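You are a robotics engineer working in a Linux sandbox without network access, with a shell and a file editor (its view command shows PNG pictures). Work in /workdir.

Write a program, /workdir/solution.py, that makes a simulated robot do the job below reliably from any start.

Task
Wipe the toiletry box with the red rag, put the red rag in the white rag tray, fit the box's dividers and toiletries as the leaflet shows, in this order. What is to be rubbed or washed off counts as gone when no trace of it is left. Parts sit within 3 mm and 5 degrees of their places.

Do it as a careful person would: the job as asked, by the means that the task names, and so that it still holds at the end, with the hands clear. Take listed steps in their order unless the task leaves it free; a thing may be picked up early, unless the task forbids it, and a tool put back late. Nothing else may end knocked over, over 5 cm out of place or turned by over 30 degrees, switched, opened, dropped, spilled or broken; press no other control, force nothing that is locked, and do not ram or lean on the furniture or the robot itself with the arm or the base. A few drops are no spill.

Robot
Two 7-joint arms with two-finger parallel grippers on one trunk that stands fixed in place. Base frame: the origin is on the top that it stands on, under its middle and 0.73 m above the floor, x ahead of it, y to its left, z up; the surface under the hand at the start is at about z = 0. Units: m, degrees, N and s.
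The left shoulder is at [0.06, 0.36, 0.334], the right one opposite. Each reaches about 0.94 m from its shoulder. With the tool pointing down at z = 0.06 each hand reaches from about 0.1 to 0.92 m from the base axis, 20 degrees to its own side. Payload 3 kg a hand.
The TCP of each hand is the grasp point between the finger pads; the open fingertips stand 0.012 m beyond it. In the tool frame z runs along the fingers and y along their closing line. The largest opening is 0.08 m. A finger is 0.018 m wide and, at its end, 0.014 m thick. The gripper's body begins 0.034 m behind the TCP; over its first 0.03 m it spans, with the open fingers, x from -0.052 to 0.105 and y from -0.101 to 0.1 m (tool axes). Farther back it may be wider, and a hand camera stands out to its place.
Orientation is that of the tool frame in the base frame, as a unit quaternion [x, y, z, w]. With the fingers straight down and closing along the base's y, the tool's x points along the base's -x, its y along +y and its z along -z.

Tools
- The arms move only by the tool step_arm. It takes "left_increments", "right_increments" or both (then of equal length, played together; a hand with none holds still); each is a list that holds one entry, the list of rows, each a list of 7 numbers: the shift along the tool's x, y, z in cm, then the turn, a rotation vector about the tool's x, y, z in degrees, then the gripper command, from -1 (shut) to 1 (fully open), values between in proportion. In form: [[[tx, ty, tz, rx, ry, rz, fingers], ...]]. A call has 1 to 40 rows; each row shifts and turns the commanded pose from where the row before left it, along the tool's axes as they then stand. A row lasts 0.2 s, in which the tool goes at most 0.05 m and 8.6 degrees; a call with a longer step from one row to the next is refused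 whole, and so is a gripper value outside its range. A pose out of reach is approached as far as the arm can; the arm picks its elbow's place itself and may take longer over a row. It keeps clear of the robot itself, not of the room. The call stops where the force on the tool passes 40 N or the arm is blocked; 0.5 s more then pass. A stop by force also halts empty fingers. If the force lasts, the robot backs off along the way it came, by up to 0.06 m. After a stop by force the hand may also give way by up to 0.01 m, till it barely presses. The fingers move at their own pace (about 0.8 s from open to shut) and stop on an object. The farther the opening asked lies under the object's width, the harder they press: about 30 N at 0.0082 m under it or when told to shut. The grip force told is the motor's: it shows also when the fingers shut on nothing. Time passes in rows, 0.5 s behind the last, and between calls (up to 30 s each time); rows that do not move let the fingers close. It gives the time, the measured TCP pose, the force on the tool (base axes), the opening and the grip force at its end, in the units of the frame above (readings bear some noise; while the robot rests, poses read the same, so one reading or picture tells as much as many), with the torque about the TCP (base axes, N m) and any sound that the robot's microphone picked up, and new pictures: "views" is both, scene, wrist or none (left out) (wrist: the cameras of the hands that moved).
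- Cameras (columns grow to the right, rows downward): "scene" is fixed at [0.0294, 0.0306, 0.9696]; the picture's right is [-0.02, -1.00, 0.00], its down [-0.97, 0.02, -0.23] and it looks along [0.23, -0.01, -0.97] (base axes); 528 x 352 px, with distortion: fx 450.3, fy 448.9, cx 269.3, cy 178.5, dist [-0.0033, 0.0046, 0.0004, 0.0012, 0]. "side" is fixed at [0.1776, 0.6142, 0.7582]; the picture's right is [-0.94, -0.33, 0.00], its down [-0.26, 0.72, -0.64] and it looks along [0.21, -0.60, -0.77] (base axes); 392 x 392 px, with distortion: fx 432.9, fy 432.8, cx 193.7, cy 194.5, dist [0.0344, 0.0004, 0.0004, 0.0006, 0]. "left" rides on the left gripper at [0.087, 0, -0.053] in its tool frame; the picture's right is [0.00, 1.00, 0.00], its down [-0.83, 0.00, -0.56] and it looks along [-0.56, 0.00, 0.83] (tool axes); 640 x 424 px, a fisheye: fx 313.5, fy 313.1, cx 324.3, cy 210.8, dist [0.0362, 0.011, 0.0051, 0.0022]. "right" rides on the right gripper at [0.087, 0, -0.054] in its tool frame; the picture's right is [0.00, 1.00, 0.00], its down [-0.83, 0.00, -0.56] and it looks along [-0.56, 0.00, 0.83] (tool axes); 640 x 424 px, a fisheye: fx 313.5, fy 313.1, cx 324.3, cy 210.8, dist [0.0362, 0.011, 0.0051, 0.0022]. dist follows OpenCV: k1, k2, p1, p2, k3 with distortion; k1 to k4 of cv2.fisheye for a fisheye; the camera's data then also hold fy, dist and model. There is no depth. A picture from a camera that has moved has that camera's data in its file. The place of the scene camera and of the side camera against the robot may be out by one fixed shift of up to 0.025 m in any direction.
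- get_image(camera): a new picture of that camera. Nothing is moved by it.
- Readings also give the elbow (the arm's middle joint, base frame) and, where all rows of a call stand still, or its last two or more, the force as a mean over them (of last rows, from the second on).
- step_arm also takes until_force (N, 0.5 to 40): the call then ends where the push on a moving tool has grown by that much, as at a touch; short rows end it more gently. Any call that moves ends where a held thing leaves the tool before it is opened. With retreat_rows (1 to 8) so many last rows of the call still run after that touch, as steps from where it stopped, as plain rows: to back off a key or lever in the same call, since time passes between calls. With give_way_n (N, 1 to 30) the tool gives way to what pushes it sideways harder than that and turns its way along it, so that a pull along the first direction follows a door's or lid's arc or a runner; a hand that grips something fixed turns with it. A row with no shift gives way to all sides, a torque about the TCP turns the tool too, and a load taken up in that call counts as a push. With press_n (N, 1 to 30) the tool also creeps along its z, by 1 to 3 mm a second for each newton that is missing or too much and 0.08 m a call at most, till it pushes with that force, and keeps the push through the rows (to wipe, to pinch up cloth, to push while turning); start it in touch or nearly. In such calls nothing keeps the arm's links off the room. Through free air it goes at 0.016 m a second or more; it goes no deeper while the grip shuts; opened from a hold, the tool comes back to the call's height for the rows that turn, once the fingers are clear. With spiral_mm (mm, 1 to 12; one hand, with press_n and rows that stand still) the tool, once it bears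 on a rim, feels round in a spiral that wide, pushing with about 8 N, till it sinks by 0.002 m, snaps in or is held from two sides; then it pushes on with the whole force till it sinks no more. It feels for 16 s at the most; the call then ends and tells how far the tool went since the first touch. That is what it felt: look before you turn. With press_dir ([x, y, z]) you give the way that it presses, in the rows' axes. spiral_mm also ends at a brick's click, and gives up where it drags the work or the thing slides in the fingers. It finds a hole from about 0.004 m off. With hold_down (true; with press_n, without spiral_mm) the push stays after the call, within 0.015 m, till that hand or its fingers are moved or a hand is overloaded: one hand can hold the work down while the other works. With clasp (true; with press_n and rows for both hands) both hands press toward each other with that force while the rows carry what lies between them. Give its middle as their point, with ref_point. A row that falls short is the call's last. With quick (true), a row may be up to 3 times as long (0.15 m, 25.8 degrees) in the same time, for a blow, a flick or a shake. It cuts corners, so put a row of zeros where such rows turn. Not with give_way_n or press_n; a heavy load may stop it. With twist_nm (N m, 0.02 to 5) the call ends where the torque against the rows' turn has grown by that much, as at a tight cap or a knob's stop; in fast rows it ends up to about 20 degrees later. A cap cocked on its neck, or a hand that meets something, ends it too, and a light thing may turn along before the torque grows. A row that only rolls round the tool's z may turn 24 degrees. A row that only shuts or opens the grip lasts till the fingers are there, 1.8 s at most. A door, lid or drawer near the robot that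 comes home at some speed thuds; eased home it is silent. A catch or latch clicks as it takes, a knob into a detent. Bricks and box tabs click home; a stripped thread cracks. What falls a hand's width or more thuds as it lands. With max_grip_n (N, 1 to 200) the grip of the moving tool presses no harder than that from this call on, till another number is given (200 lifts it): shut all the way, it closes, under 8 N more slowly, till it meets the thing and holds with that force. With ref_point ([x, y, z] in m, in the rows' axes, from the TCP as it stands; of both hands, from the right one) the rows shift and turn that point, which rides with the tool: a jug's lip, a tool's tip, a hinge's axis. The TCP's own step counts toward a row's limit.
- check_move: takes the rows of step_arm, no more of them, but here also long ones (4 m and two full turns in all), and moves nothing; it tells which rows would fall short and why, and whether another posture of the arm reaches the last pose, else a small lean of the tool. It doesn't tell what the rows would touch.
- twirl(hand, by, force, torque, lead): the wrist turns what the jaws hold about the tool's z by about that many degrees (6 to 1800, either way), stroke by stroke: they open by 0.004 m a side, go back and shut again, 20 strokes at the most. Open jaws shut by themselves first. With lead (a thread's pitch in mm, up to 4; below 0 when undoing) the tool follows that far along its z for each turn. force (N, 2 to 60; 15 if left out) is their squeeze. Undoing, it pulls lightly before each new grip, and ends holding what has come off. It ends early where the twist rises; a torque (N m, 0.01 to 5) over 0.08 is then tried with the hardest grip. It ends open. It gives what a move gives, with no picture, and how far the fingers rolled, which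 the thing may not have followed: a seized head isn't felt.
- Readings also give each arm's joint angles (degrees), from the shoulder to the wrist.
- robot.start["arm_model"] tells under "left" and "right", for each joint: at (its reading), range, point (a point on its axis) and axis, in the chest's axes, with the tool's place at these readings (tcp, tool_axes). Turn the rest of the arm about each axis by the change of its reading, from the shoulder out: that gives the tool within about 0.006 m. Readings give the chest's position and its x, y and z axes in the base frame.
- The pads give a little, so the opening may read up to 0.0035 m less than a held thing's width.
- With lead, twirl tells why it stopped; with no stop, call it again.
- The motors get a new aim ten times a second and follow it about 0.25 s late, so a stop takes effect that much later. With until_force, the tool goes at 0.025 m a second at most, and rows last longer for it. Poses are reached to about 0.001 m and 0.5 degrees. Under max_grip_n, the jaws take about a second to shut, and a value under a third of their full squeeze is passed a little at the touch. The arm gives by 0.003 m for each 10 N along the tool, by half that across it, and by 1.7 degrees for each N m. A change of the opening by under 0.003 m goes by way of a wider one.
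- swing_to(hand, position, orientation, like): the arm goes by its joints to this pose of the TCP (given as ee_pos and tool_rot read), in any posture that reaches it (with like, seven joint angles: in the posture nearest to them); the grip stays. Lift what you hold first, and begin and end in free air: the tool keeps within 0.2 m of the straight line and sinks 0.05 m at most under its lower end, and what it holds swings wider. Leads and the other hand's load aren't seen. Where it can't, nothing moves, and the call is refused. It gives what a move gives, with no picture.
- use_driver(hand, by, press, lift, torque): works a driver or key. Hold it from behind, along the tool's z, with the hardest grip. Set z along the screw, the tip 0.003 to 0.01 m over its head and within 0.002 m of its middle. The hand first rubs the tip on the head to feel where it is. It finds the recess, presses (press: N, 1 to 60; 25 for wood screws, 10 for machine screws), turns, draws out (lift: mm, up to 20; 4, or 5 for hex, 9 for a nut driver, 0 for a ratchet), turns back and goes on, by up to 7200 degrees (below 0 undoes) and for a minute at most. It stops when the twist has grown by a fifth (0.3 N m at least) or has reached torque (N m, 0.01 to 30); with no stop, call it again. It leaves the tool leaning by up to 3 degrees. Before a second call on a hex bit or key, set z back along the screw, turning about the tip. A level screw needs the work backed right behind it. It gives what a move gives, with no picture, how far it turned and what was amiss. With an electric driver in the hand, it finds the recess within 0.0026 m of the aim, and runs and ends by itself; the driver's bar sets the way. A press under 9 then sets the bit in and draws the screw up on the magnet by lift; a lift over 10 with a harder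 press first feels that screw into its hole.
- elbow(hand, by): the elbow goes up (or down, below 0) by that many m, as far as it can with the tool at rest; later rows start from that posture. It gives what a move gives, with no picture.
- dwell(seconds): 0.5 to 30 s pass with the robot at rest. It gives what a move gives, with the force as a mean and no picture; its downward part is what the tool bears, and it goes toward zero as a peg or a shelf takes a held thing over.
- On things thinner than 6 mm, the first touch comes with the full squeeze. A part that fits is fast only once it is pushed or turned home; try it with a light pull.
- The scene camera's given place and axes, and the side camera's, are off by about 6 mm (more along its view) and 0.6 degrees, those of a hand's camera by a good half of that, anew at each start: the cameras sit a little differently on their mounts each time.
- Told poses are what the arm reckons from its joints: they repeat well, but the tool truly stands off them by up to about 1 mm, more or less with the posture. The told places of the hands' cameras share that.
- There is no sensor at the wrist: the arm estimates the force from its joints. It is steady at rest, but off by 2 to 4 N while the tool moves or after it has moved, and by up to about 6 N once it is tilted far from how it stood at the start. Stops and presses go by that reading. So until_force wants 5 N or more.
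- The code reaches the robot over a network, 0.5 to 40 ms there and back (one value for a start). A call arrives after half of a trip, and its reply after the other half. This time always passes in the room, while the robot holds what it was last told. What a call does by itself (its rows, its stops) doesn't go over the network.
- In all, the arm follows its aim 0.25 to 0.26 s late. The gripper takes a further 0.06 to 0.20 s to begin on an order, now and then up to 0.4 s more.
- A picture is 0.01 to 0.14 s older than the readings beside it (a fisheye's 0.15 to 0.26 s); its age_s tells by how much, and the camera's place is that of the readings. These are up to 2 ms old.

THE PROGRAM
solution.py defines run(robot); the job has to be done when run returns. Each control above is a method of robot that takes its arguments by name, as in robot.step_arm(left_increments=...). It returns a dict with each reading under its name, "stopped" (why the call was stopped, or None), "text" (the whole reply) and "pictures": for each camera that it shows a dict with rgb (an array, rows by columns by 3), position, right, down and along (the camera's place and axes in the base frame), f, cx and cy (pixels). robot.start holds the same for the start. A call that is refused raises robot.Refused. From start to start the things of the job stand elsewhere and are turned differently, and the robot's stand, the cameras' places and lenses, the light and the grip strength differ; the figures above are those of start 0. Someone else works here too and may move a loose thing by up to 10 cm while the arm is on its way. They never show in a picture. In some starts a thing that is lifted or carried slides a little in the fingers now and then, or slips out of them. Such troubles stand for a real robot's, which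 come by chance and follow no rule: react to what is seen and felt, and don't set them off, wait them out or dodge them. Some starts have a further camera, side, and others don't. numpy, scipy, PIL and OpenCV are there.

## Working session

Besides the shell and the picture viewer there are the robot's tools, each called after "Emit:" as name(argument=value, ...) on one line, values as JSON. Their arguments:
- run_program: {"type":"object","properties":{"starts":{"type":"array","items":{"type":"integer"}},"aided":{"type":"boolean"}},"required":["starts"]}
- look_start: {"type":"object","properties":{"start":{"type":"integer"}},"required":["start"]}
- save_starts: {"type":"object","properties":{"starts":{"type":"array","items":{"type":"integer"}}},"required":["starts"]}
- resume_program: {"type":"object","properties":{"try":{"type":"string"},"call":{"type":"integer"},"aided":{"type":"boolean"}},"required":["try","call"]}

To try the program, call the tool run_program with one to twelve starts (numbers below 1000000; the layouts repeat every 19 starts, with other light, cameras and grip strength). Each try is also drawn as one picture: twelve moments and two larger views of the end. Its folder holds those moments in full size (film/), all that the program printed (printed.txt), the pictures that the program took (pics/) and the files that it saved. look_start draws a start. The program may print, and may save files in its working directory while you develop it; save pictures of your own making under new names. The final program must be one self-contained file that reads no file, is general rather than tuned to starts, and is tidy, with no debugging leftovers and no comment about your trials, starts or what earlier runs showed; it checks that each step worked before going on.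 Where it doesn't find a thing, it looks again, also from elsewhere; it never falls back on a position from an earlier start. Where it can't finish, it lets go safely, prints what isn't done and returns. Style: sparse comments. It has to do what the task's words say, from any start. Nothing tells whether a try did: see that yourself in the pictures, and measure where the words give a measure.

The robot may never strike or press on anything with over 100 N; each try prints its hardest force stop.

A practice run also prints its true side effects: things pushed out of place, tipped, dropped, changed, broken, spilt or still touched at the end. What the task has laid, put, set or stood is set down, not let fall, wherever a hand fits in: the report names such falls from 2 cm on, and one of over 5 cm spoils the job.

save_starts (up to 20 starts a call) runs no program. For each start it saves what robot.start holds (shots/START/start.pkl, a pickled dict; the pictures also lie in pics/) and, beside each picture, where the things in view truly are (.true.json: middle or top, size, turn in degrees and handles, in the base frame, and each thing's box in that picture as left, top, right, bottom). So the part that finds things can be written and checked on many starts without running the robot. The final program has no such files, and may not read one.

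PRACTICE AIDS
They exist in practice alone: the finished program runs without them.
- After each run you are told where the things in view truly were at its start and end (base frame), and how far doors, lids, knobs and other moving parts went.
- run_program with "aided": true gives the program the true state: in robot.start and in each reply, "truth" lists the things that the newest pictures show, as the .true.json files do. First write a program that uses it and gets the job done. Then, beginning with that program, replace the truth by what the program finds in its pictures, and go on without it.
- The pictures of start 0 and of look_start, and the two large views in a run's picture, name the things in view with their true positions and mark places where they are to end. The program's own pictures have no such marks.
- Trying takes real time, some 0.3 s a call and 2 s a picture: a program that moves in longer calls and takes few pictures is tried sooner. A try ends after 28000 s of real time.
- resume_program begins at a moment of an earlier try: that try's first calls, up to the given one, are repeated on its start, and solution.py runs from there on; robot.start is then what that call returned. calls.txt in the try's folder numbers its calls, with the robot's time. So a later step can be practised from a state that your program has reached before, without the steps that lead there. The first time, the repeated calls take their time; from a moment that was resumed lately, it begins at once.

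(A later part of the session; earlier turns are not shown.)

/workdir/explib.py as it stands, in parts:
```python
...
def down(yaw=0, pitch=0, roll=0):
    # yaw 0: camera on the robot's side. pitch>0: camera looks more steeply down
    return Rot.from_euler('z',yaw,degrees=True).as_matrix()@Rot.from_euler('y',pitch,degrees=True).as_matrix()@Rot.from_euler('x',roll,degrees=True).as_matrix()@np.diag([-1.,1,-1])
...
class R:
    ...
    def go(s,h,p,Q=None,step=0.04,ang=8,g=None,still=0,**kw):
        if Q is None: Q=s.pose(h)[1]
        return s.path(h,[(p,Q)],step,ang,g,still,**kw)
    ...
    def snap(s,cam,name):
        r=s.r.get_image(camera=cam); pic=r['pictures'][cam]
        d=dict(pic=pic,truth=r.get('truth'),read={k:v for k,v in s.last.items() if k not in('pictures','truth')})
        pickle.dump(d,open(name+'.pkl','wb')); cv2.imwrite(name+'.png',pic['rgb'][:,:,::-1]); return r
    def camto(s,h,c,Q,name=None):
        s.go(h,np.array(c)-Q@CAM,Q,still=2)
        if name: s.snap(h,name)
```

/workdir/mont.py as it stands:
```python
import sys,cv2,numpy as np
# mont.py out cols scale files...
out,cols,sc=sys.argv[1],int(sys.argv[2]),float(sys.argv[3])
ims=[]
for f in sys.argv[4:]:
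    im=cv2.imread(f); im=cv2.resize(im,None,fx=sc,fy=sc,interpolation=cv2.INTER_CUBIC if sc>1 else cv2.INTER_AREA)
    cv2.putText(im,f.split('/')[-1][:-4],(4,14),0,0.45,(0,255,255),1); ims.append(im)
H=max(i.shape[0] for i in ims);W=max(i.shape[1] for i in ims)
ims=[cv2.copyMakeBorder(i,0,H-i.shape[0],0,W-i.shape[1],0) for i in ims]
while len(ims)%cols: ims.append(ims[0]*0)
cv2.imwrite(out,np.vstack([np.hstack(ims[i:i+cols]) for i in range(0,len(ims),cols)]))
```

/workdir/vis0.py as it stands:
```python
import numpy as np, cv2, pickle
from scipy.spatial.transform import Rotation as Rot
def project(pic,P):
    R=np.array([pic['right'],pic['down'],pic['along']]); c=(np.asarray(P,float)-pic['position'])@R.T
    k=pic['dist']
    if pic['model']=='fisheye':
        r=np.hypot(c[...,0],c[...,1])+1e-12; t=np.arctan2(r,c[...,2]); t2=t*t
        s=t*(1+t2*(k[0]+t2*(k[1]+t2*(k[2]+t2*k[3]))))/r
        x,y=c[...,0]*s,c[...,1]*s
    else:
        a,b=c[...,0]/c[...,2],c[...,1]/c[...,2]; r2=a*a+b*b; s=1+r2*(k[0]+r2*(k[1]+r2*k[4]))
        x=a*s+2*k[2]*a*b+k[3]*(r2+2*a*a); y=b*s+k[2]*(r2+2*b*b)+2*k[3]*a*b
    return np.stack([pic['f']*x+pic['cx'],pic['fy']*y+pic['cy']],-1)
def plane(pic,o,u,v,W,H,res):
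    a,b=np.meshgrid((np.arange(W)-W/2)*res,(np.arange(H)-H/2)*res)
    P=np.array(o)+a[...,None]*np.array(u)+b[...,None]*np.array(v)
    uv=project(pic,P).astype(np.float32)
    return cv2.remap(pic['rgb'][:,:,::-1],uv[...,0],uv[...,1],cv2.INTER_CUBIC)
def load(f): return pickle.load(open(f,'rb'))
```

View /workdir/v/m.png

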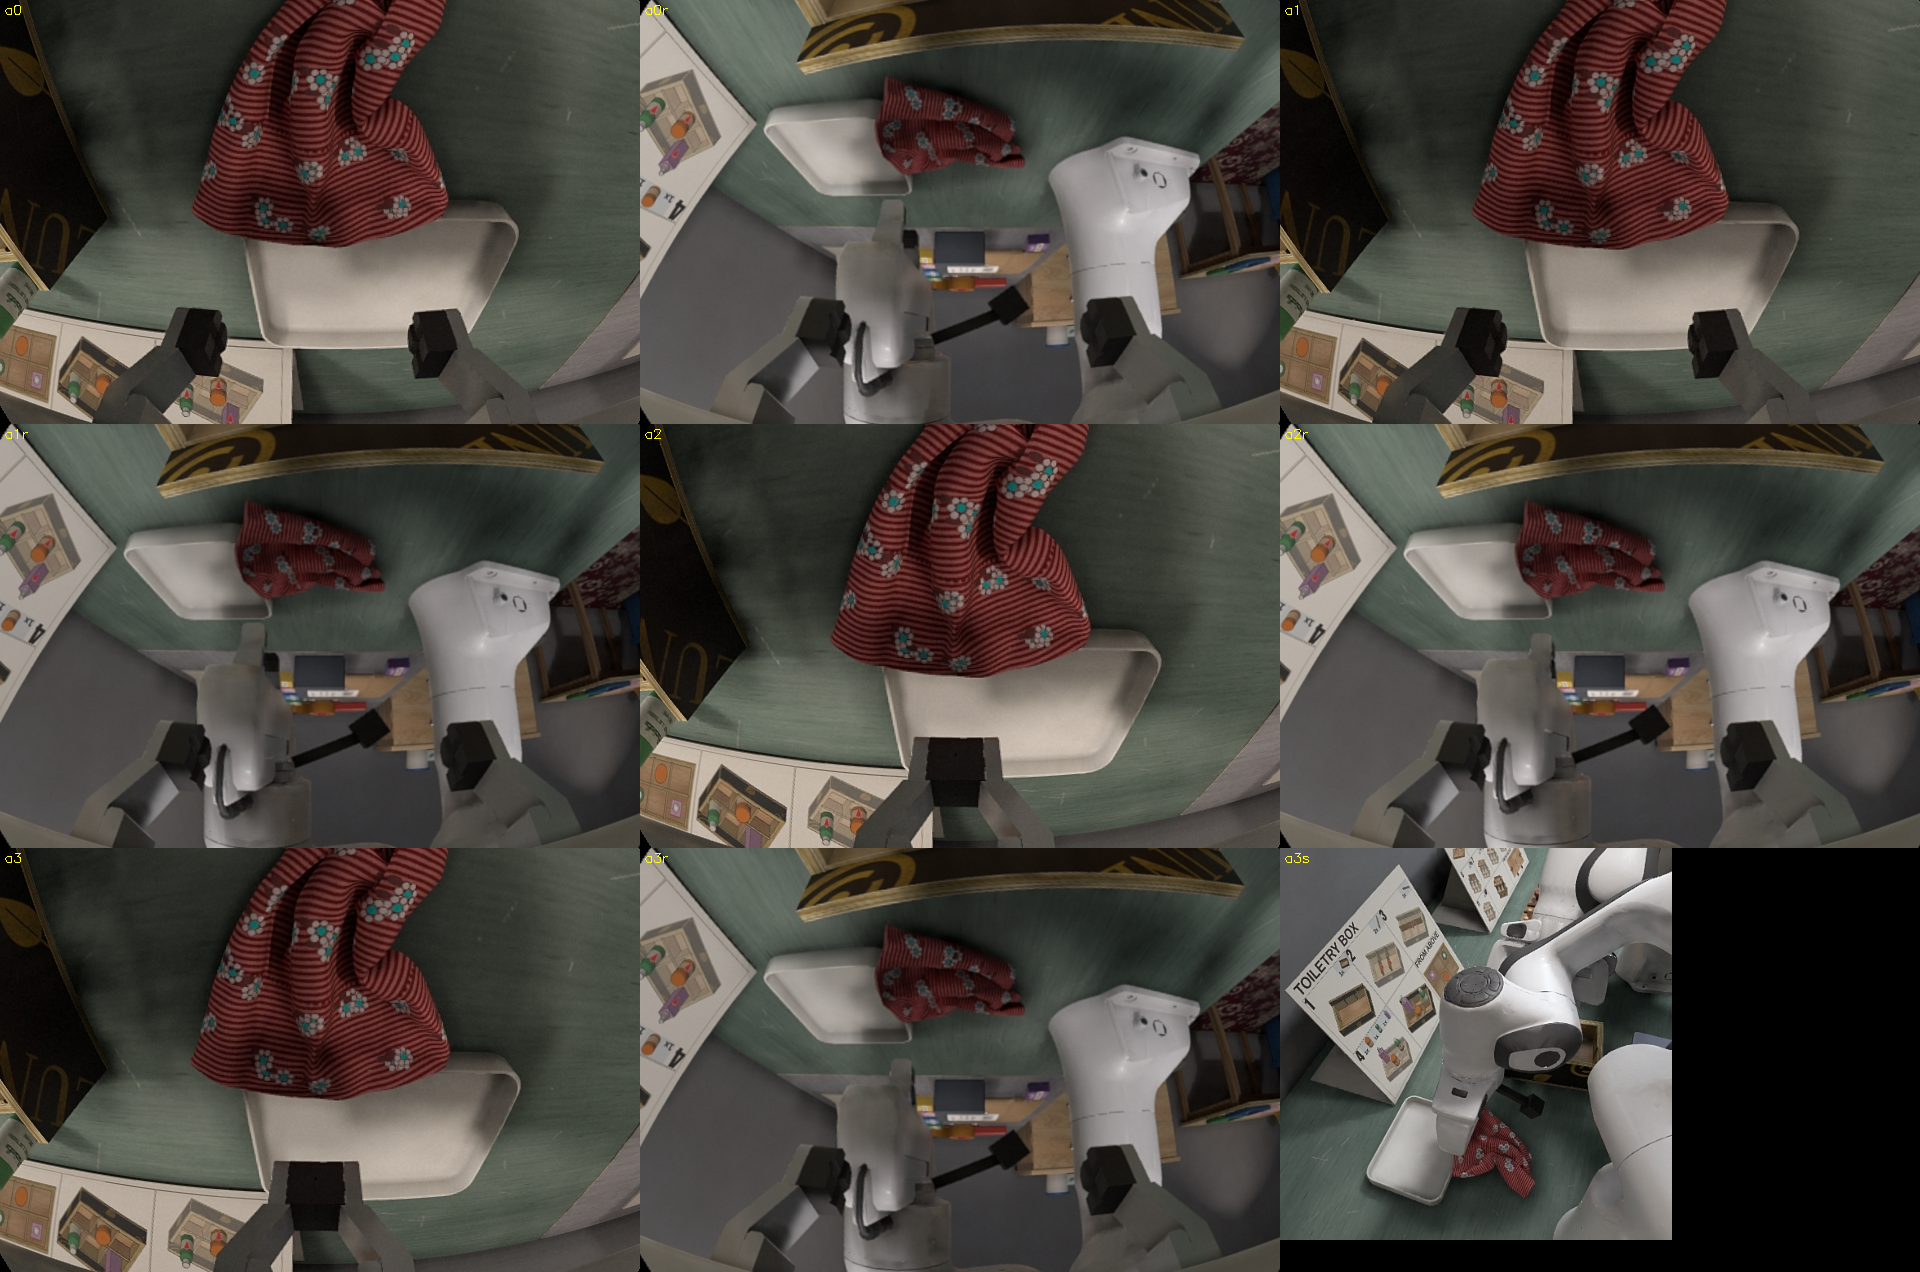

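```bash
cd /workdir; cat > ex2_body.py <<'EOF'
def run(robot):
    r=R(robot)
    r.camto('right',[0.25,-0.12,0.2],down(90,-35))
    r.go('left',[0.262,0.262,0.08],down(0),g=0.6,still=2)
    r.snap('left','a0'); r.snap('right','a0r')
    r.go('left',[0.262,0.262,0.035],down(0))
    r.go('left',[0.262,0.262,0.005],down(0),until_force=6); print(r.last['text'])
    r.snap('left','a1'); r.snap('right','a1r')
    r.last=robot.step_arm(left_increments=[[[0,0,0,0,0,0,-1]]*7],press_n=4); r.g['left']=-1; print(r.last['text'])
    r.snap('left','a2'); r.snap('right','a2r')
    r.go('left',[0.262,0.262,0.2],down(0),step=0.02,still=3)
    r.snap('left','a3'); r.snap('right','a3r'); t=r.snap('side','a3s'); print([x for x in t['truth'] if x['name']=='red rag'])
EOF
cat explib.py ex2_body.py > solution.py
```

```text
(no output)
```

Emit:
run_program(starts=[0], aided=true)

```text
start 0: the program ran to its end; ended at 18 s after 15 calls; force stops 0; side effects: red rag is still touched; picture: runs/004_start0/film.png
truly, at the start (base frame, m): red rag middle [0.255, 0.262, 0.016], its own corners [[0.189, 0.319, 0.001], [0.195, 0.27, 0.001], [0.317, 0.179, 0.001], [0.317, 0.321, 0.003]], 42% lying open; toiletry box middle [0.232, 0.005, 0.04], turned 8.0 degrees; white rag tray top [0.39, 0.295, 0.004], turned -91.0 degrees; short divider middle [0.285, -0.129, 0.03], turned -7.0 degrees; short divider middle [0.281, -0.169, 0.03], turned -7.0 degrees; long divider middle [0.276, -0.209, 0.03], turned -7.0 degrees; toner bottle middle [0.319, -0.285, 0.069], turned 85.0 degrees; lotion bottle middle [0.407, -0.053, 0.055], turned 87.0 degrees; balm pot middle [0.184, -0.281, 0.034], turned -88.0 degrees; toiletry leaflet middle [0.577, 0.017, 0.133], turned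 -90.0 degrees; ring peg middle [0.385, -0.37, 0.028], turned -90.0 degrees; ring peg middle [0.385, -0.41, 0.028], turned -90.0 degrees; tall side middle [0.24, -0.38, 0.081], turned 0.0 degrees; ring peg middle [0.385, -0.45, 0.028], turned -90.0 degrees; tall side middle [0.24, -0.42, 0.081], turned 0.0 degrees; divider holder middle [0.281, -0.169, 0.01], turned -7.0 degrees
truly, at the end (base frame, m): red rag middle [0.252, 0.264, 0.037], its own corners [[0.251, 0.312, 0.007], [0.176, 0.259, 0.001], [0.32, 0.203, 0.007], [0.305, 0.287, 0.001]], 29% lying open; toiletry box middle [0.232, 0.005, 0.04], turned 8.0 degrees; white rag tray top [0.39, 0.295, 0.004], turned -91.0 degrees; short divider middle [0.285, -0.129, 0.03], turned -7.0 degrees; short divider middle [0.281, -0.169, 0.03], turned -7.0 degrees; long divider middle [0.276, -0.209, 0.03], turned -7.0 degrees; toner bottle middle [0.319, -0.285, 0.069], turned 85.0 degrees; lotion bottle middle [0.407, -0.053, 0.055], turned 87.0 degrees; balm pot middle [0.184, -0.281, 0.034], turned -88.0 degrees; white rag tray middle [0.39, 0.295, 0.013], turned -91.0 degrees; toiletry leaflet middle [0.577, 0.017, 0.133], turned -90.0 degrees; tall side middle [0.24, -0.38, 0.081], turned 0.0 degrees; tall side middle [0.24, -0.42, 0.081], turned 0.0 degrees; label feeder middle [0.256, 0.7, 0.038], turned -90.0 degrees
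 0.28 F [-1.0, 0.1, 2.0] w 0.064 J [-45.4, -57.2, 116.9, 170.9, 110.9, 53.6, -35.2] stopped in row 3 (left hand): the force on the tool changed by as much as was asked; the commanded pose now lies on the row's line, as far along as the tool got
clock: 12.5
left_ee_pos: [0.2651, 0.2615, 0.0145]
left_tool_rot: [0.001, 1.0, 0.002, -0.001]
left_force: [-1.0, 0.1, 2.0]
left_moment: [-0.01, -0.23, 0.14]
left_gripper_width: 0.064
left_finger_force: 0.1
left_joint angles: [-45.4, -57.2, 116.9, 170.9, 110.9, 53.6, -35.2]
left_elbow: [-0.0878, 0.1051, 0.4742]
right_ee_pos: [0.2503, -0.0184, 0.2062]
right_tool_rot: [-0.673, 0.677, 0.212, 0.211]
right_force: [-0.8, 0.7, 1.9]
right_moment: [-0.09, -0.17, -0.01]
right_gripper_width: 0.08
right_finger_force: 0.0
right_joint angles: [100.9, -23.2, -34.9, 166.8, 68.0, 1.3, -92.9]
right_elbow: [0.1179, -0.4119, 0.651]
left joints allow a turn about the tool's z of: [0.0, -170.0]
chest position: [-0.0002, 0.0001, 0.3338]
chest axes: [[1.0, 0.0, 0.0], [0.0, 1.0, 0.0], [0.0, 0.0, 1.0]]
stopped in row 3 (left hand): the force on the tool changed by as much as was asked; the commanded pose now lies on the row's line, as far along as the tool got
clock: 16.2
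left_ee_pos: [0.2648, 0.2621, 0.0144]
left_tool_rot: [-0.001, 1.0, 0.003, 0.0]
left_force: [-2.2, 0.2, 4.3]
left_mean force: [-1.96, 0.66, 4.0]
left_moment: [-0.14, -0.19, 0.13]
left_gripper_width: 0.003
left_finger_force: 30.1
left_joint angles: [-45.3, -57.2, 117.1, 171.0, 111.0, 53.2, -35.0]
left_elbow: [-0.089, 0.1052, 0.474]
right_ee_pos: [0.2503, -0.0184, 0.2062]
right_tool_rot: [-0.673, 0.677, 0.212, 0.211]
right_force: [-1.1, 1.0, 1.8]
right_mean force: [-1.04, 1.02, 1.74]
right_moment: [-0.11, -0.19, 0.0]
right_gripper_width: 0.08
right_finger_force: 0.1
right_joint angles: [100.9, -23.2, -34.9, 166.8, 68.0, 1.3, -92.9]
right_elbow: [0.1179, -0.4119, 0.651]
left joints allow a turn about the tool's z of: [0.0, -170.0]
chest position: [-0.0002, 0.0001, 0.3338]
chest axes: [[1.0, 0.0, 0.0], [0.0, 1.0, 0.0], [0.0, 0.0, 1.0]]
left t 17.8 to [0.262 0.262 0.2  ] err mm [   2.7   -0.4 -149.2] deg 0.38 F [-1.3, 0.7, 0.8] w 0.003 J [-56.3, -17.9, 110.2, 173.8, 89.6, 16.9, -34.8] 
[{'name': 'red rag', 'centre': [0.252, 0.264, 0.037], 'corners': [[0.167, 0.279, 0.04], [0.317, 0.201, 0.014], [0.313, 0.275, 0.039], [0.22, 0.327, 0.029]], 'top_z': 0.077, 'own_corners': [[0.251, 0.312, 0.007], [0.176, 0.259, 0.001], [0.32, 0.203, 0.007], [0.305, 0.287, 0.001]], 'lies_open': 0.29}]
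```

```bash
cd /workdir; D=$(ls -d runs/* | tail -1); echo $D; cat $D/printed.txt | grep -v "^right_\|chest" | head -22; python3 mont.py v/m.png 3 0.85 $D/a*.png
```

```text
runs/004_start0
right t 3.4 to [ 0.25   -0.0183  0.2065] err mm [ 0.4  0.  -0.4] deg 0.35 F [1.1, -0.6, 3.0] w 0.08 J [101.0, -23.1, -35.0, 166.8, 68.0, 1.3, -92.9] 
left t 7.2 to [0.262 0.262 0.08 ] err mm [33.7 -7.8 27.5] deg 0.16 F [-0.5, 0.8, 1.7] w 0.064 J [-32.6, -76.1, 91.7, 173.7, 90.1, 75.9, -26.1] 
left t 8.0 to [0.262 0.262 0.035] err mm [31.  -7.8 64.8] deg 0.11 F [-0.1, 1.9, 1.5] w 0.064 J [-33.1, -68.9, 92.0, 173.8, 89.6, 68.9, -26.4] 
left t 12.5 to [0.262 0.262 0.005] err mm [ 3.1 -0.5  9.5] deg 0.28 F [-1.0, 0.1, 2.0] w 0.064 J [-45.4, -57.2, 116.9, 170.9, 110.9, 53.6, -35.2] stopped in row 3 (left hand): the force on the tool changed by as much as was asked; the commanded pose now lies on the row's line, as far along as the tool got
clock: 12.5
left_ee_pos: [0.2651, 0.2615, 0.0145]
left_tool_rot: [0.001, 1.0, 0.002, -0.001]
left_force: [-1.0, 0.1, 2.0]
left_moment: [-0.01, -0.23, 0.14]
left_gripper_width: 0.064
left_finger_force: 0.1
left_joint angles: [-45.4, -57.2, 116.9, 170.9, 110.9, 53.6, -35.2]
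left_elbow: [-0.0878, 0.1051, 0.4742]
left joints allow a turn about the tool's z of: [0.0, -170.0]
stopped in row 3 (left hand): the force on the tool changed by as much as was asked; the commanded pose now lies on the row's line, as far along as the tool got
clock: 16.2
left_ee_pos: [0.2648, 0.2621, 0.0144]
left_tool_rot: [-0.001, 1.0, 0.003, 0.0]
left_force: [-2.2, 0.2, 4.3]
left_mean force: [-1.96, 0.66, 4.0]
left_moment: [-0.14, -0.19, 0.13]
left_gripper_width: 0.003
```

View /workdir/v/m.png

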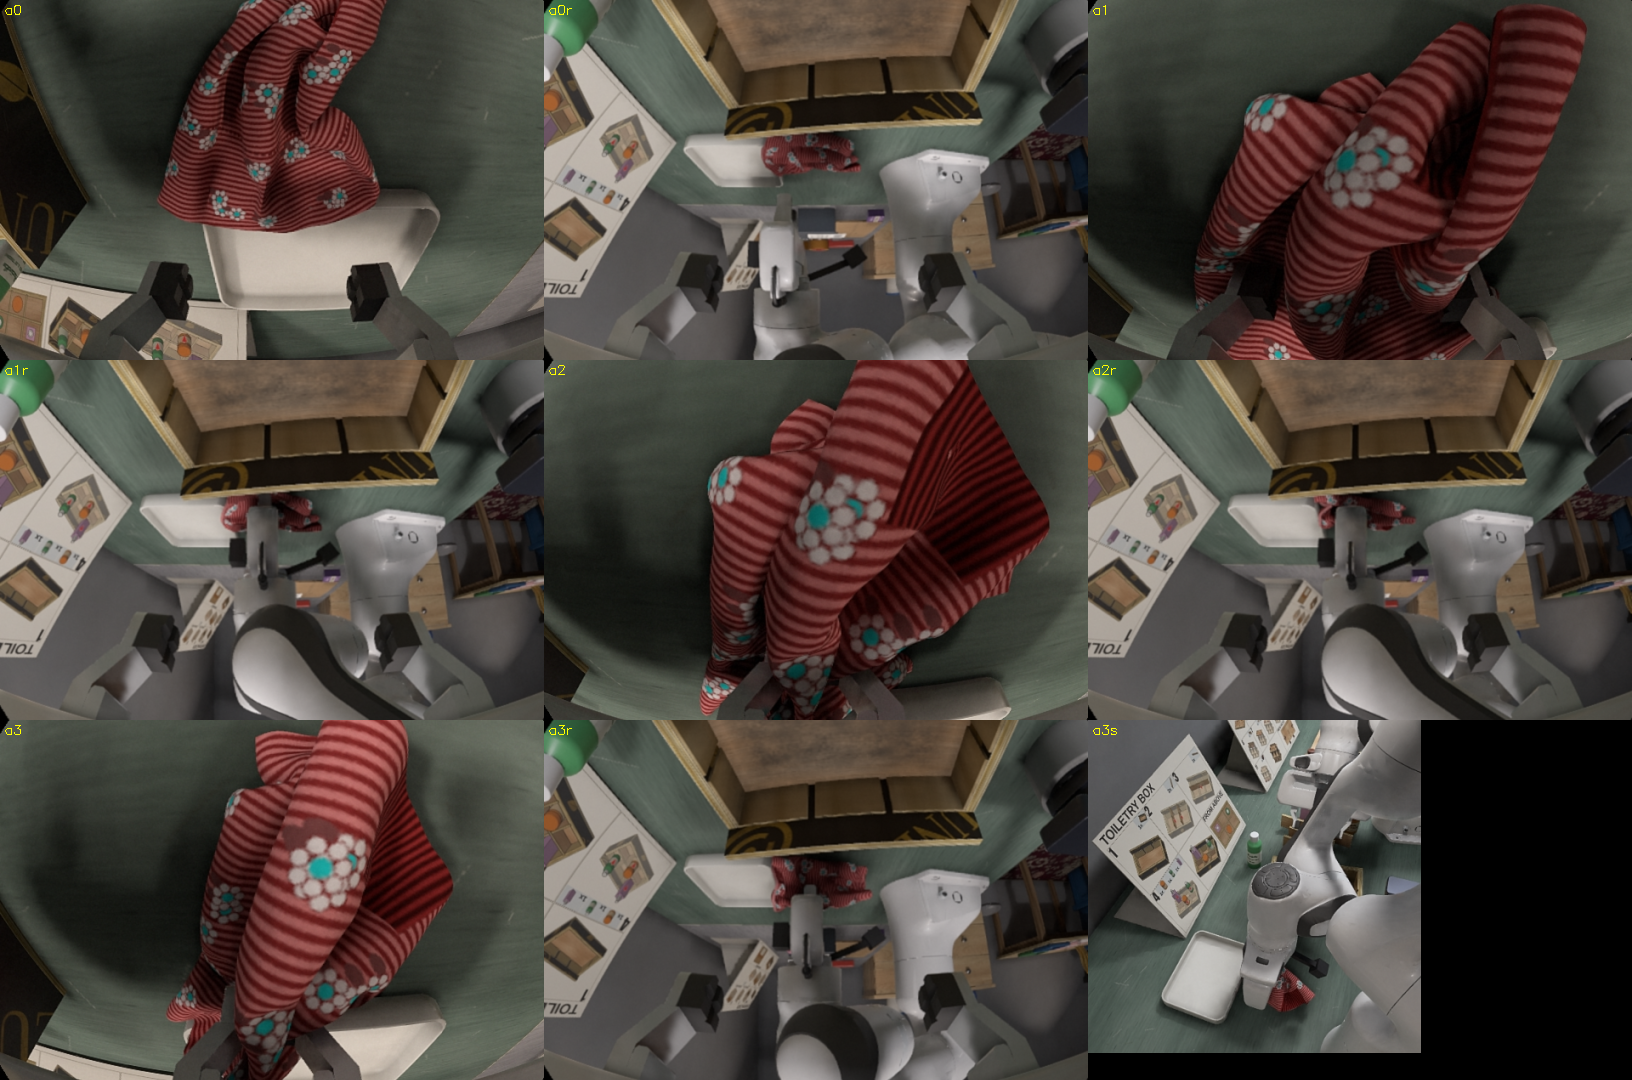

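```bash
cd /workdir; cat > ex3_body.py <<'EOF'
def run(robot):
    r=R(robot)
    def chk(h,way,name):
        rows=r.rows(h,way,step=1,ang=180)
        o=robot.check_move(**{h+'_increments':[rows]})
        print('##',name,list(o.keys()) if name=='post' else '', o['text'])
    chk('left',[([0.3,0,0.2],down()),([0.0,0,0.2],down()),([0,0,0.05],down())],'post')
    chk('left',[([0.3,0,0.2],down()),([0.13,0,0.2],down()),([0.13,0,0.05],down())],'post 13 cam in')
    chk('left',[([0.3,0,0.2],down(90)),([0.13,0,0.2],down(90)),([0.13,0,0.05],down(90))],'post 13 side')
    chk('left',[([0.3,0,0.2],down(-90)),([0.13,0,0.2],down(-90)),([0.13,0,0.05],down(-90))],'post 13 side-')
    chk('left',[([0.3,0,0.2],down()),([0.3,0,-0.05],down())],'table')
    for name,p in [('balm0',[0.184,-0.281,0.055]),('balm1',[0.061,-0.218,0.055]),('lot11',[0.11,-0.234,0.095]),('ton6',[0.181,-0.29,0.11])]:
        a=np.degrees(np.arctan2(p[1]+0.36,p[0]-0.06))
        u=np.array([np.cos(np.radians(a)),np.sin(np.radians(a)),0]); p=np.array(p)
        for t in (20,35,50):
            for flip in (0,1):
                Q=down(a,t)@(np.diag([-1,-1,1]) if flip else np.eye(3))
                mid=[([0.4,-0.2,0.25],down(a-90))] if flip else []
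                chk('right',mid+[(p+u*0.12+[0,0,0.1],Q),(p+[0,0,0.06],Q),(p,Q)],f'{name} tilt {t} flip {flip}')
EOF
cat explib.py ex3_body.py > solution.py
```

```text
(no output)
```

Emit:
run_program(starts=[0])

```text
start 0: the program ran to its end; ended at 0 s after 29 calls; force stops 0; side effects: none; picture: runs/005_start0/film.png
truly, at the start (base frame, m): red rag middle [0.255, 0.262, 0.016], its own corners [[0.189, 0.319, 0.001], [0.195, 0.27, 0.001], [0.317, 0.179, 0.001], [0.317, 0.321, 0.003]], 42% lying open; toiletry box middle [0.232, 0.005, 0.04], turned 8.0 degrees; white rag tray top [0.39, 0.295, 0.004], turned -91.0 degrees; short divider middle [0.285, -0.129, 0.03], turned -7.0 degrees; short divider middle [0.281, -0.169, 0.03], turned -7.0 degrees; long divider middle [0.276, -0.209, 0.03], turned -7.0 degrees; toner bottle middle [0.319, -0.285, 0.069], turned 85.0 degrees; lotion bottle middle [0.407, -0.053, 0.055], turned 87.0 degrees; balm pot middle [0.184, -0.281, 0.034], turned -88.0 degrees; toiletry leaflet middle [0.577, 0.017, 0.133], turned -90.0 degrees; ring peg middle [0.385, -0.37, 0.028], turned -90.0 degrees; ring peg middle [0.385, -0.41, 0.028], turned -90.0 degrees; tall side middle [0.24, -0.38, 0.081], turned 0.0 degrees; ring peg middle [0.385, -0.45, 0.028], turned -90.0 degrees; tall side middle [0.24, -0.42, 0.081], turned 0.0 degrees; divider holder middle [0.281, -0.169, 0.01], turned -7.0 degrees
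truly, at the end (base frame, m): red rag middle [0.255, 0.262, 0.016], its own corners [[0.189, 0.319, 0.001], [0.195, 0.27, 0.001], [0.317, 0.179, 0.001], [0.317, 0.321, 0.003]], 42% lying open; toiletry box middle [0.232, 0.005, 0.04], turned 8.0 degrees; white rag tray top [0.39, 0.295, 0.004], turned -91.0 degrees; short divider middle [0.285, -0.129, 0.03], turned -7.0 degrees; short divider middle [0.281, -0.169, 0.03], turned -7.0 degrees; long divider middle [0.276, -0.209, 0.03], turned -7.0 degrees; toner bottle middle [0.319, -0.285, 0.069], turned 85.0 degrees; lotion bottle middle [0.407, -0.053, 0.055], turned 87.0 degrees; balm pot middle [0.184, -0.281, 0.034], turned -88.0 degrees; toiletry leaflet middle [0.577, 0.017, 0.133], turned -90.0 degrees; ring peg middle [0.385, -0.37, 0.028], turned -90.0 degrees; ring peg middle [0.385, -0.41, 0.028], turned -90.0 degrees; tall side middle [0.24, -0.38, 0.081], turned 0.0 degrees; ring peg middle [0.385, -0.45, 0.028], turned -90.0 degrees; tall side middle [0.24, -0.42, 0.081], turned 0.0 degrees; divider holder middle [0.281, -0.169, 0.01], turned -7.0 degrees
all short: row 1, 2, 3 (row 1: the arm would meet the robot's body; short by 0.031 m and 7.0 degrees; another posture of the arm reaches the last pose)
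## balm1 tilt 50 flip 1  right hand would fall short: row 2, 3, 4 (row 2: the arm would meet the robot's body; short by 0.1 m and 27.0 degrees; another posture of the arm reaches the last pose)
## lot11 tilt 20 flip 0  right hand would fall short: row 2, 3 (row 2: joint 2, 4 at its end (1 is at the shoulder); short by 0.04 m and 0.0 degrees; no clear posture reaches the last pose from here; it does with the tool turned by [-14.0, 6.0, 0.0] degrees about the base axes)
## lot11 tilt 20 flip 1  right hand would fall short: row 2, 3, 4 (row 2: the arm would meet the robot's body; short by 0.014 m and 5.0 degrees; another posture of the arm reaches the last pose)
## lot11 tilt 35 flip 0  every row is in reach
## lot11 tilt 35 flip 1  right hand would fall short: row 2, 3, 4 (row 2: the arm would meet the robot's body; short by 0.034 m and 12.0 degrees; no clear posture reaches the last pose from here; it does with the tool turned by [5.0, 11.0, -9.0] degrees about the base axes)
## lot11 tilt 50 flip 0  every row is in reach
## lot11 tilt 50 flip 1  right hand would fall short: row 2, 3, 4 (row 2: the arm would meet the robot's body; short by 0.048 m and 18.0 degrees; another posture of the arm reaches the last pose)
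## ton6 tilt 20 flip 0  right hand would fall short: row 2, 3 (row 2: joint 2, 4 at its end (1 is at the shoulder); short by 0.031 m and 0.0 degrees; no clear posture reaches the last pose from here; it does with the tool turned by [-14.0, 4.0, 4.0] degrees about the base axes)
## ton6 tilt 20 flip 1  right hand would fall short: row 2, 3, 4 (row 2: the arm would meet the robot's body; short by 0.019 m and 13.0 degrees; no clear posture reaches the last pose from here; it does with the tool turned by [-3.0, -14.0, 4.0] degrees about the base axes)
## ton6 tilt 35 flip 0  every row is in reach
## ton6 tilt 35 flip 1  right hand would fall short: row 2, 3, 4 (row 2: the arm would meet the robot's body; short by 0.024 m and 18.0 degrees; no clear posture reaches the last pose from here; it does with the tool turned by [-13.0, 5.0, 6.0] degrees about the base axes)
## ton6 tilt 50 flip 0  every row is in reach
## ton6 tilt 50 flip 1  right hand would fall short: row 2, 3, 4 (row 2: the arm would meet the robot's body; short by 0.028 m and 23.0 degrees; another posture of the arm reaches the last pose)
```

```bash
cd /workdir; D=$(ls -d runs/* | tail -1); echo $D; cat $D/printed.txt | cut -c1-600; head -4 $D/calls.txt
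```

```text
runs/005_start0
## post ['stopped', 'text', 'left hand would fall short', 'pictures'] left hand would fall short: row 2, 3 (row 2: the arm would meet the robot's body; short by 0.091 m and 0.0 degrees; no clear posture reaches the last pose from here)
## post 13 cam in  every row is in reach
## post 13 side  left hand would fall short: row 2, 3 (row 2: the arm would meet the robot's body; short by 0.041 m and 0.0 degrees; no clear posture reaches the last pose from here; it does with the tool turned by [-11.0, 11.0, 0.0] degrees about the base axes)
## post 13 side-  left hand would fall short: row 3 (row 3: the arm would meet the robot's body; short by 0.004 m and 0.0 degrees; no clear posture reaches the last pose from here; it does with the tool turned by [0.0, 15.0, 0.0] degrees about the base axes)
## table  every row is in reach
## balm0 tilt 20 flip 0  right hand would fall short: row 2, 3 (row 2: joint 2, 4 at its end (1 is at the shoulder); short by 0.034 m and 0.0 degrees; no clear posture reaches the last pose from here; it does with the tool turned by [-28.0, 7.0, 7.0] degrees about the base axes)
## balm0 tilt 20 flip 1  right hand would fall short: row 2, 3, 4 (row 2: the arm would meet the robot's body; short by 0.023 m and 14.0 degrees; another posture of the arm reaches the last pose)
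## balm0 tilt 35 flip 0  every row is in reach
## balm0 tilt 35 flip 1  right hand would fall short: row 2, 3, 4 (row 2: the arm would meet the robot's body; short by 0.029 m and 18.0 degrees; another posture of the arm reaches the last pose)
## balm0 tilt 50 flip 0  every row is in reach
## balm0 tilt 50 flip 1  right hand would fall short: row 2, 3, 4 (row 2: the arm would meet the robot's body; short by 0.036 m and 24.0 degrees; another posture of the arm reaches the last pose)
## balm1 tilt 20 flip 0  right hand would fall short: row 2, 3 (row 2: joint 2, 4 at its end (1 is at the shoulder); short by 0.04 m and 0.0 degrees; no clear posture reaches the last pose from here; it does with the tool turned by [-21.0, -20.0, 7.0] degrees about the base axes)
## balm1 tilt 20 flip 1  right hand would fall short: row 2, 3, 4 (row 2: the arm would meet the robot's body; short by 0.055 m and 14.0 degrees; another posture of the arm reaches the last pose)
## balm1 tilt 35 flip 0  right hand would fall short: row 2, 3 (row 2: the arm would meet the robot's body; short by 0.005 m and 0.0 degrees; no clear posture reaches the last pose from here; it does with the tool turned by [-11.0, -9.0, 6.0] degrees about the base axes)
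## balm1 tilt 35 flip 1  right hand would fall short: row 2, 3, 4 (row 2: the arm would meet the robot's body; short by 0.081 m and 21.0 degrees; another posture of the arm reaches the last pose)
## balm1 tilt 50 flip 0  right hand would fall short: row 1, 2, 3 (row 1: the arm would meet the robot's body; short by 0.031 m and 7.0 degrees; another posture of the arm reaches the last pose)
## balm1 tilt 50 flip 1  right hand would fall short: row 2, 3, 4 (row 2: the arm would meet the robot's body; short by 0.1 m and 27.0 degrees; another posture of the arm reaches the last pose)
## lot11 tilt 20 flip 0  right hand would fall short: row 2, 3 (row 2: joint 2, 4 at its end (1 is at the shoulder); short by 0.04 m and 0.0 degrees; no clear posture reaches the last pose from here; it does with the tool turned by [-14.0, 6.0, 0.0] degrees about the base axes)
## lot11 tilt 20 flip 1  right hand would fall short: row 2, 3, 4 (row 2: the arm would meet the robot's body; short by 0.014 m and 5.0 degrees; another posture of the arm reaches the last pose)
## lot11 tilt 35 flip 0  every row is in reach
## lot11 tilt 35 flip 1  right hand would fall short: row 2, 3, 4 (row 2: the arm would meet the robot's body; short by 0.034 m and 12.0 degrees; no clear posture reaches the last pose from here; it does with the tool turned by [5.0, 11.0, -9.0] degrees about the base axes)
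## lot11 tilt 50 flip 0  every row is in reach
## lot11 tilt 50 flip 1  right hand would fall short: row 2, 3, 4 (row 2: the arm would meet the robot's body; short by 0.048 m and 18.0 degrees; another posture of the arm reaches the last pose)
## ton6 tilt 20 flip 0  right hand would fall short: row 2, 3 (row 2: joint 2, 4 at its end (1 is at the shoulder); short by 0.031 m and 0.0 degrees; no clear posture reaches the last pose from here; it does with the tool turned by [-14.0, 4.0, 4.0] degrees about the base axes)
## ton6 tilt 20 flip 1  right hand would fall short: row 2, 3, 4 (row 2: the arm would meet the robot's body; short by 0.019 m and 13.0 degrees; no clear posture reaches the last pose from here; it does with the tool turned by [-3.0, -14.0, 4.0] degrees about the base axes)
## ton6 tilt 35 flip 0  every row is in reach
## ton6 tilt 35 flip 1  right hand would fall short: row 2, 3, 4 (row 2: the arm would meet the robot's body; short by 0.024 m and 18.0 degrees; no clear posture reaches the last pose from here; it does with the tool turned by [-13.0, 5.0, 6.0] degrees about the base axes)
## ton6 tilt 50 flip 0  every row is in reach
## ton6 tilt 50 flip 1  right hand would fall short: row 2, 3, 4 (row 2: the arm would meet the robot's body; short by 0.028 m and 23.0 degrees; another posture of the arm reaches the last pose)
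1 0.0 s check_move
2 0.0 s check_move
3 0.0 s check_move
4 0.0 s check_move
```

```bash
cd /workdir; cat > ex4_body.py <<'EOF'
def run(robot):
    r=R(robot)
    r.go('left',[0.42,0.2,0.33],down(0),g=-1,still=3)
    r.go('right',[0.42,-0.25,0.33],down(90,0),g=1)
    r.camto('right',[0.42,-0.12,0.385],down(90,-56),'h0')
    r.go('left',[0.42,0.2,0.33],down(-90),still=3); r.snap('right','h1')
    r.go('left',[0.42,0.2,0.33],down(-90),g=1,still=4); r.snap('right','h2')
    r.go('left',[0.42,0.2,0.33],down(90),g=-1,still=4); r.snap('right','h3')
    r.go('left',[0.42,0.2,0.33],down(0),still=4)
    r.camto('right',[0.42,-0.05,0.375],down(90,-56),'h4')
    r.go('left',[0.42,0.2,0.33],down(45),still=4); r.snap('right','h5')
    r.go('left',[0.45,0.35,0.35],down(0),still=1)
    r.go('right',[0.42,-0.1,0.33],down(90,0),g=1)
    r.go('right',[0.36,-0.05,0.25],down(180,-20),g=1,still=2); r.snap('right','h6')
    r.go('right',[0.3,0.0,0.25],down(180,-45),g=1,still=2); r.snap('right','h7')
EOF
cat explib.py ex4_body.py > solution.py
```

```text
(no output)
```

Emit:
run_program(starts=[0])

```text
start 0: the program ran to its end; ended at 35 s after 21 calls; force stops 0; side effects: none; picture: runs/006_start0/film.png
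truly, at the start (base frame, m): red rag middle [0.255, 0.262, 0.016], its own corners [[0.189, 0.319, 0.001], [0.195, 0.27, 0.001], [0.317, 0.179, 0.001], [0.317, 0.321, 0.003]], 42% lying open; toiletry box middle [0.232, 0.005, 0.04], turned 8.0 degrees; white rag tray top [0.39, 0.295, 0.004], turned -91.0 degrees; short divider middle [0.285, -0.129, 0.03], turned -7.0 degrees; short divider middle [0.281, -0.169, 0.03], turned -7.0 degrees; long divider middle [0.276, -0.209, 0.03], turned -7.0 degrees; toner bottle middle [0.319, -0.285, 0.069], turned 85.0 degrees; lotion bottle middle [0.407, -0.053, 0.055], turned 87.0 degrees; balm pot middle [0.184, -0.281, 0.034], turned -88.0 degrees; toiletry leaflet middle [0.577, 0.017, 0.133], turned -90.0 degrees; ring peg middle [0.385, -0.37, 0.028], turned -90.0 degrees; ring peg middle [0.385, -0.41, 0.028], turned -90.0 degrees; tall side middle [0.24, -0.38, 0.081], turned 0.0 degrees; ring peg middle [0.385, -0.45, 0.028], turned -90.0 degrees; tall side middle [0.24, -0.42, 0.081], turned 0.0 degrees; divider holder middle [0.281, -0.169, 0.01], turned -7.0 degrees
truly, at the end (base frame, m): red rag middle [0.255, 0.262, 0.016], its own corners [[0.189, 0.319, 0.001], [0.195, 0.27, 0.001], [0.317, 0.179, 0.001], [0.317, 0.321, 0.003]], 42% lying open; toiletry box middle [0.232, 0.005, 0.04], turned 8.0 degrees; white rag tray top [0.39, 0.295, 0.004], turned -91.0 degrees; short divider middle [0.285, -0.129, 0.03], turned -7.0 degrees; short divider middle [0.281, -0.169, 0.03], turned -7.0 degrees; long divider middle [0.276, -0.209, 0.03], turned -7.0 degrees; toner bottle middle [0.319, -0.285, 0.069], turned 85.0 degrees; lotion bottle middle [0.407, -0.053, 0.055], turned 87.0 degrees; balm pot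 middle [0.184, -0.281, 0.034], turned -88.0 degrees; divider holder middle [0.281, -0.169, 0.01], turned -7.0 degrees; toiletry leaflet middle [0.577, 0.017, 0.133], turned -90.0 degrees; white rag tray middle [0.39, 0.295, 0.013], turned -91.0 degrees; tall side middle [0.24, -0.38, 0.081], turned 0.0 degrees; ring peg middle [0.385, -0.37, 0.028], turned -90.0 degrees
truly, parts that move: light switch rocker turns from -7 (shut) to 7 (open) degrees: 7 at the start, 7 to 7 on the way, 7 at the end
left t 1.8 to [0.42 0.2  0.33] err mm [-0.2  0.5 -0.4] deg 0.16 F [-0.9, 1.1, 0.4] w 0.0 J [15.4, -27.2, 8.0, 146.4, 4.2, 60.6, 20.5] 
right t 4.7 to [ 0.42 -0.25  0.33] err mm [-0.3 -0.2 -0.1] deg 0.16 F [-0.9, 1.4, 1.0] w 0.08 J [22.2, -30.5, -4.9, 149.0, -2.8, 61.5, -70.8] 
right t 7.2 to [ 0.42   -0.0274  0.4275] err mm [ 1.  -0.2 -0.2] deg 0.30 F [0.2, -0.8, 1.9] w 0.08 J [51.4, -26.5, -16.8, 142.9, 59.6, 42.7, -94.5] 
left t 10.7 to [0.42 0.2  0.33] err mm [ 0.1  0.5 -0.1] deg 0.23 F [0.0, 0.2, 1.6] w 0.0 J [31.0, -27.1, -6.6, 146.2, -3.4, 60.7, -63.5] 
left t 12.2 to [0.42 0.2  0.33] err mm [ 0.1 -0.3 -0.5] deg 0.46 F [-0.4, 0.7, 1.5] w 0.08 J [30.8, -26.9, -6.3, 146.1, -3.6, 60.9, -62.7] 
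left t 18.2 to [0.42 0.2  0.33] err mm [ 0.  -0.3 -0.4] deg 0.41 F [-0.8, 0.1, 1.1] w 0.0 J [-1.8, -29.3, 23.9, 145.9, 13.2, 62.0, 102.8] 
left t 21.9 to [0.42 0.2  0.33] err mm [ 0.2 -0.4 -0.3] deg 0.38 F [-0.9, 1.0, 0.0] w 0.0 J [14.3, -27.0, 9.2, 146.0, 4.5, 61.0, 20.4] 
right t 23.2 to [0.42   0.0426 0.4175] err mm [0.1 0.3 0.3] deg 0.24 F [-0.7, -0.7, 1.9] w 0.08 J [56.2, -17.5, -13.7, 136.8, 67.3, 37.9, -96.2] 
left t 25.7 to [0.42 0.2  0.33] err mm [ 0.2 -0.2 -0.5] deg 0.26 F [-0.5, 0.6, -0.2] w 0.0 J [7.7, -27.9, 15.3, 146.3, 8.0, 60.7, 62.5] 
left t 27.7 to [0.45 0.35 0.35] err mm [-0.6  1.  -0.6] deg 0.16 F [-0.7, 0.7, -0.4] w 0.0 J [7.6, -28.9, -5.8, 144.8, -3.0, 64.1, 3.7] 
right t 29.9 to [ 0.42 -0.1   0.33] err mm [ 0.  -0.4  0.7] deg 0.16 F [0.1, 0.3, 1.8] w 0.08 J [35.2, -17.7, 0.6, 138.0, 0.2, 59.7, -54.2] 
right t 33.2 to [ 0.36 -0.05  0.25] err mm [ 0.3  0.4 -0.4] deg 0.26 F [0.8, 1.2, 1.1] w 0.08 J [48.1, -5.1, -7.1, 135.7, 13.8, 65.3, -146.6] 
right t 35.0 to [0.3  0.   0.25] err mm [-0.1  0.1 -0.4] deg 0.40 F [2.0, -1.1, -0.1] w 0.08 J [48.7, 6.0, -5.6, 125.2, 29.7, 85.8, -148.9]
```

```bash
cd /workdir; D=$(ls -d runs/* | tail -1); echo $D; python3 - <<EOF
from vis0 import *
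D='$D/'
ims=[]
for n,ax in [('h0',0),('h4',0),('h1',1),('h2',1),('h3',1),('h5',2)]:
    d=load(D+n+'.pkl'); p=np.array(d['read']['left_ee_pos'])
    im=plane(d['pic'],p+[0,0,0.06],[1,0,0],[0,0,-1],600,500,0.0005)
    for k in range(-14,15,2):
        cv2.line(im,(300+k*20,0),(300+k*20,8),(0,255,255),1); cv2.putText(im,str(k),(292+k*20,20),0,0.35,(0,255,255),1)
    for k in range(-6,18,2):
        cv2.line(im,(0,370-k*20),(8,370-k*20),(0,255,255),1); cv2.putText(im,str(k),(10,374-k*20),0,0.35,(0,255,255),1)
    cv2.drawMarker(im,(300,370),(0,0,255),0,10); ims.append(im)
cv2.imwrite('v/m.png',np.vstack([np.hstack(ims[:3]),np.hstack(ims[3:])]))
EOF
python3 mont.py v/m2.png 2 1 $D/h6.png $D/h7.png
```

```text
runs/006_start0
```

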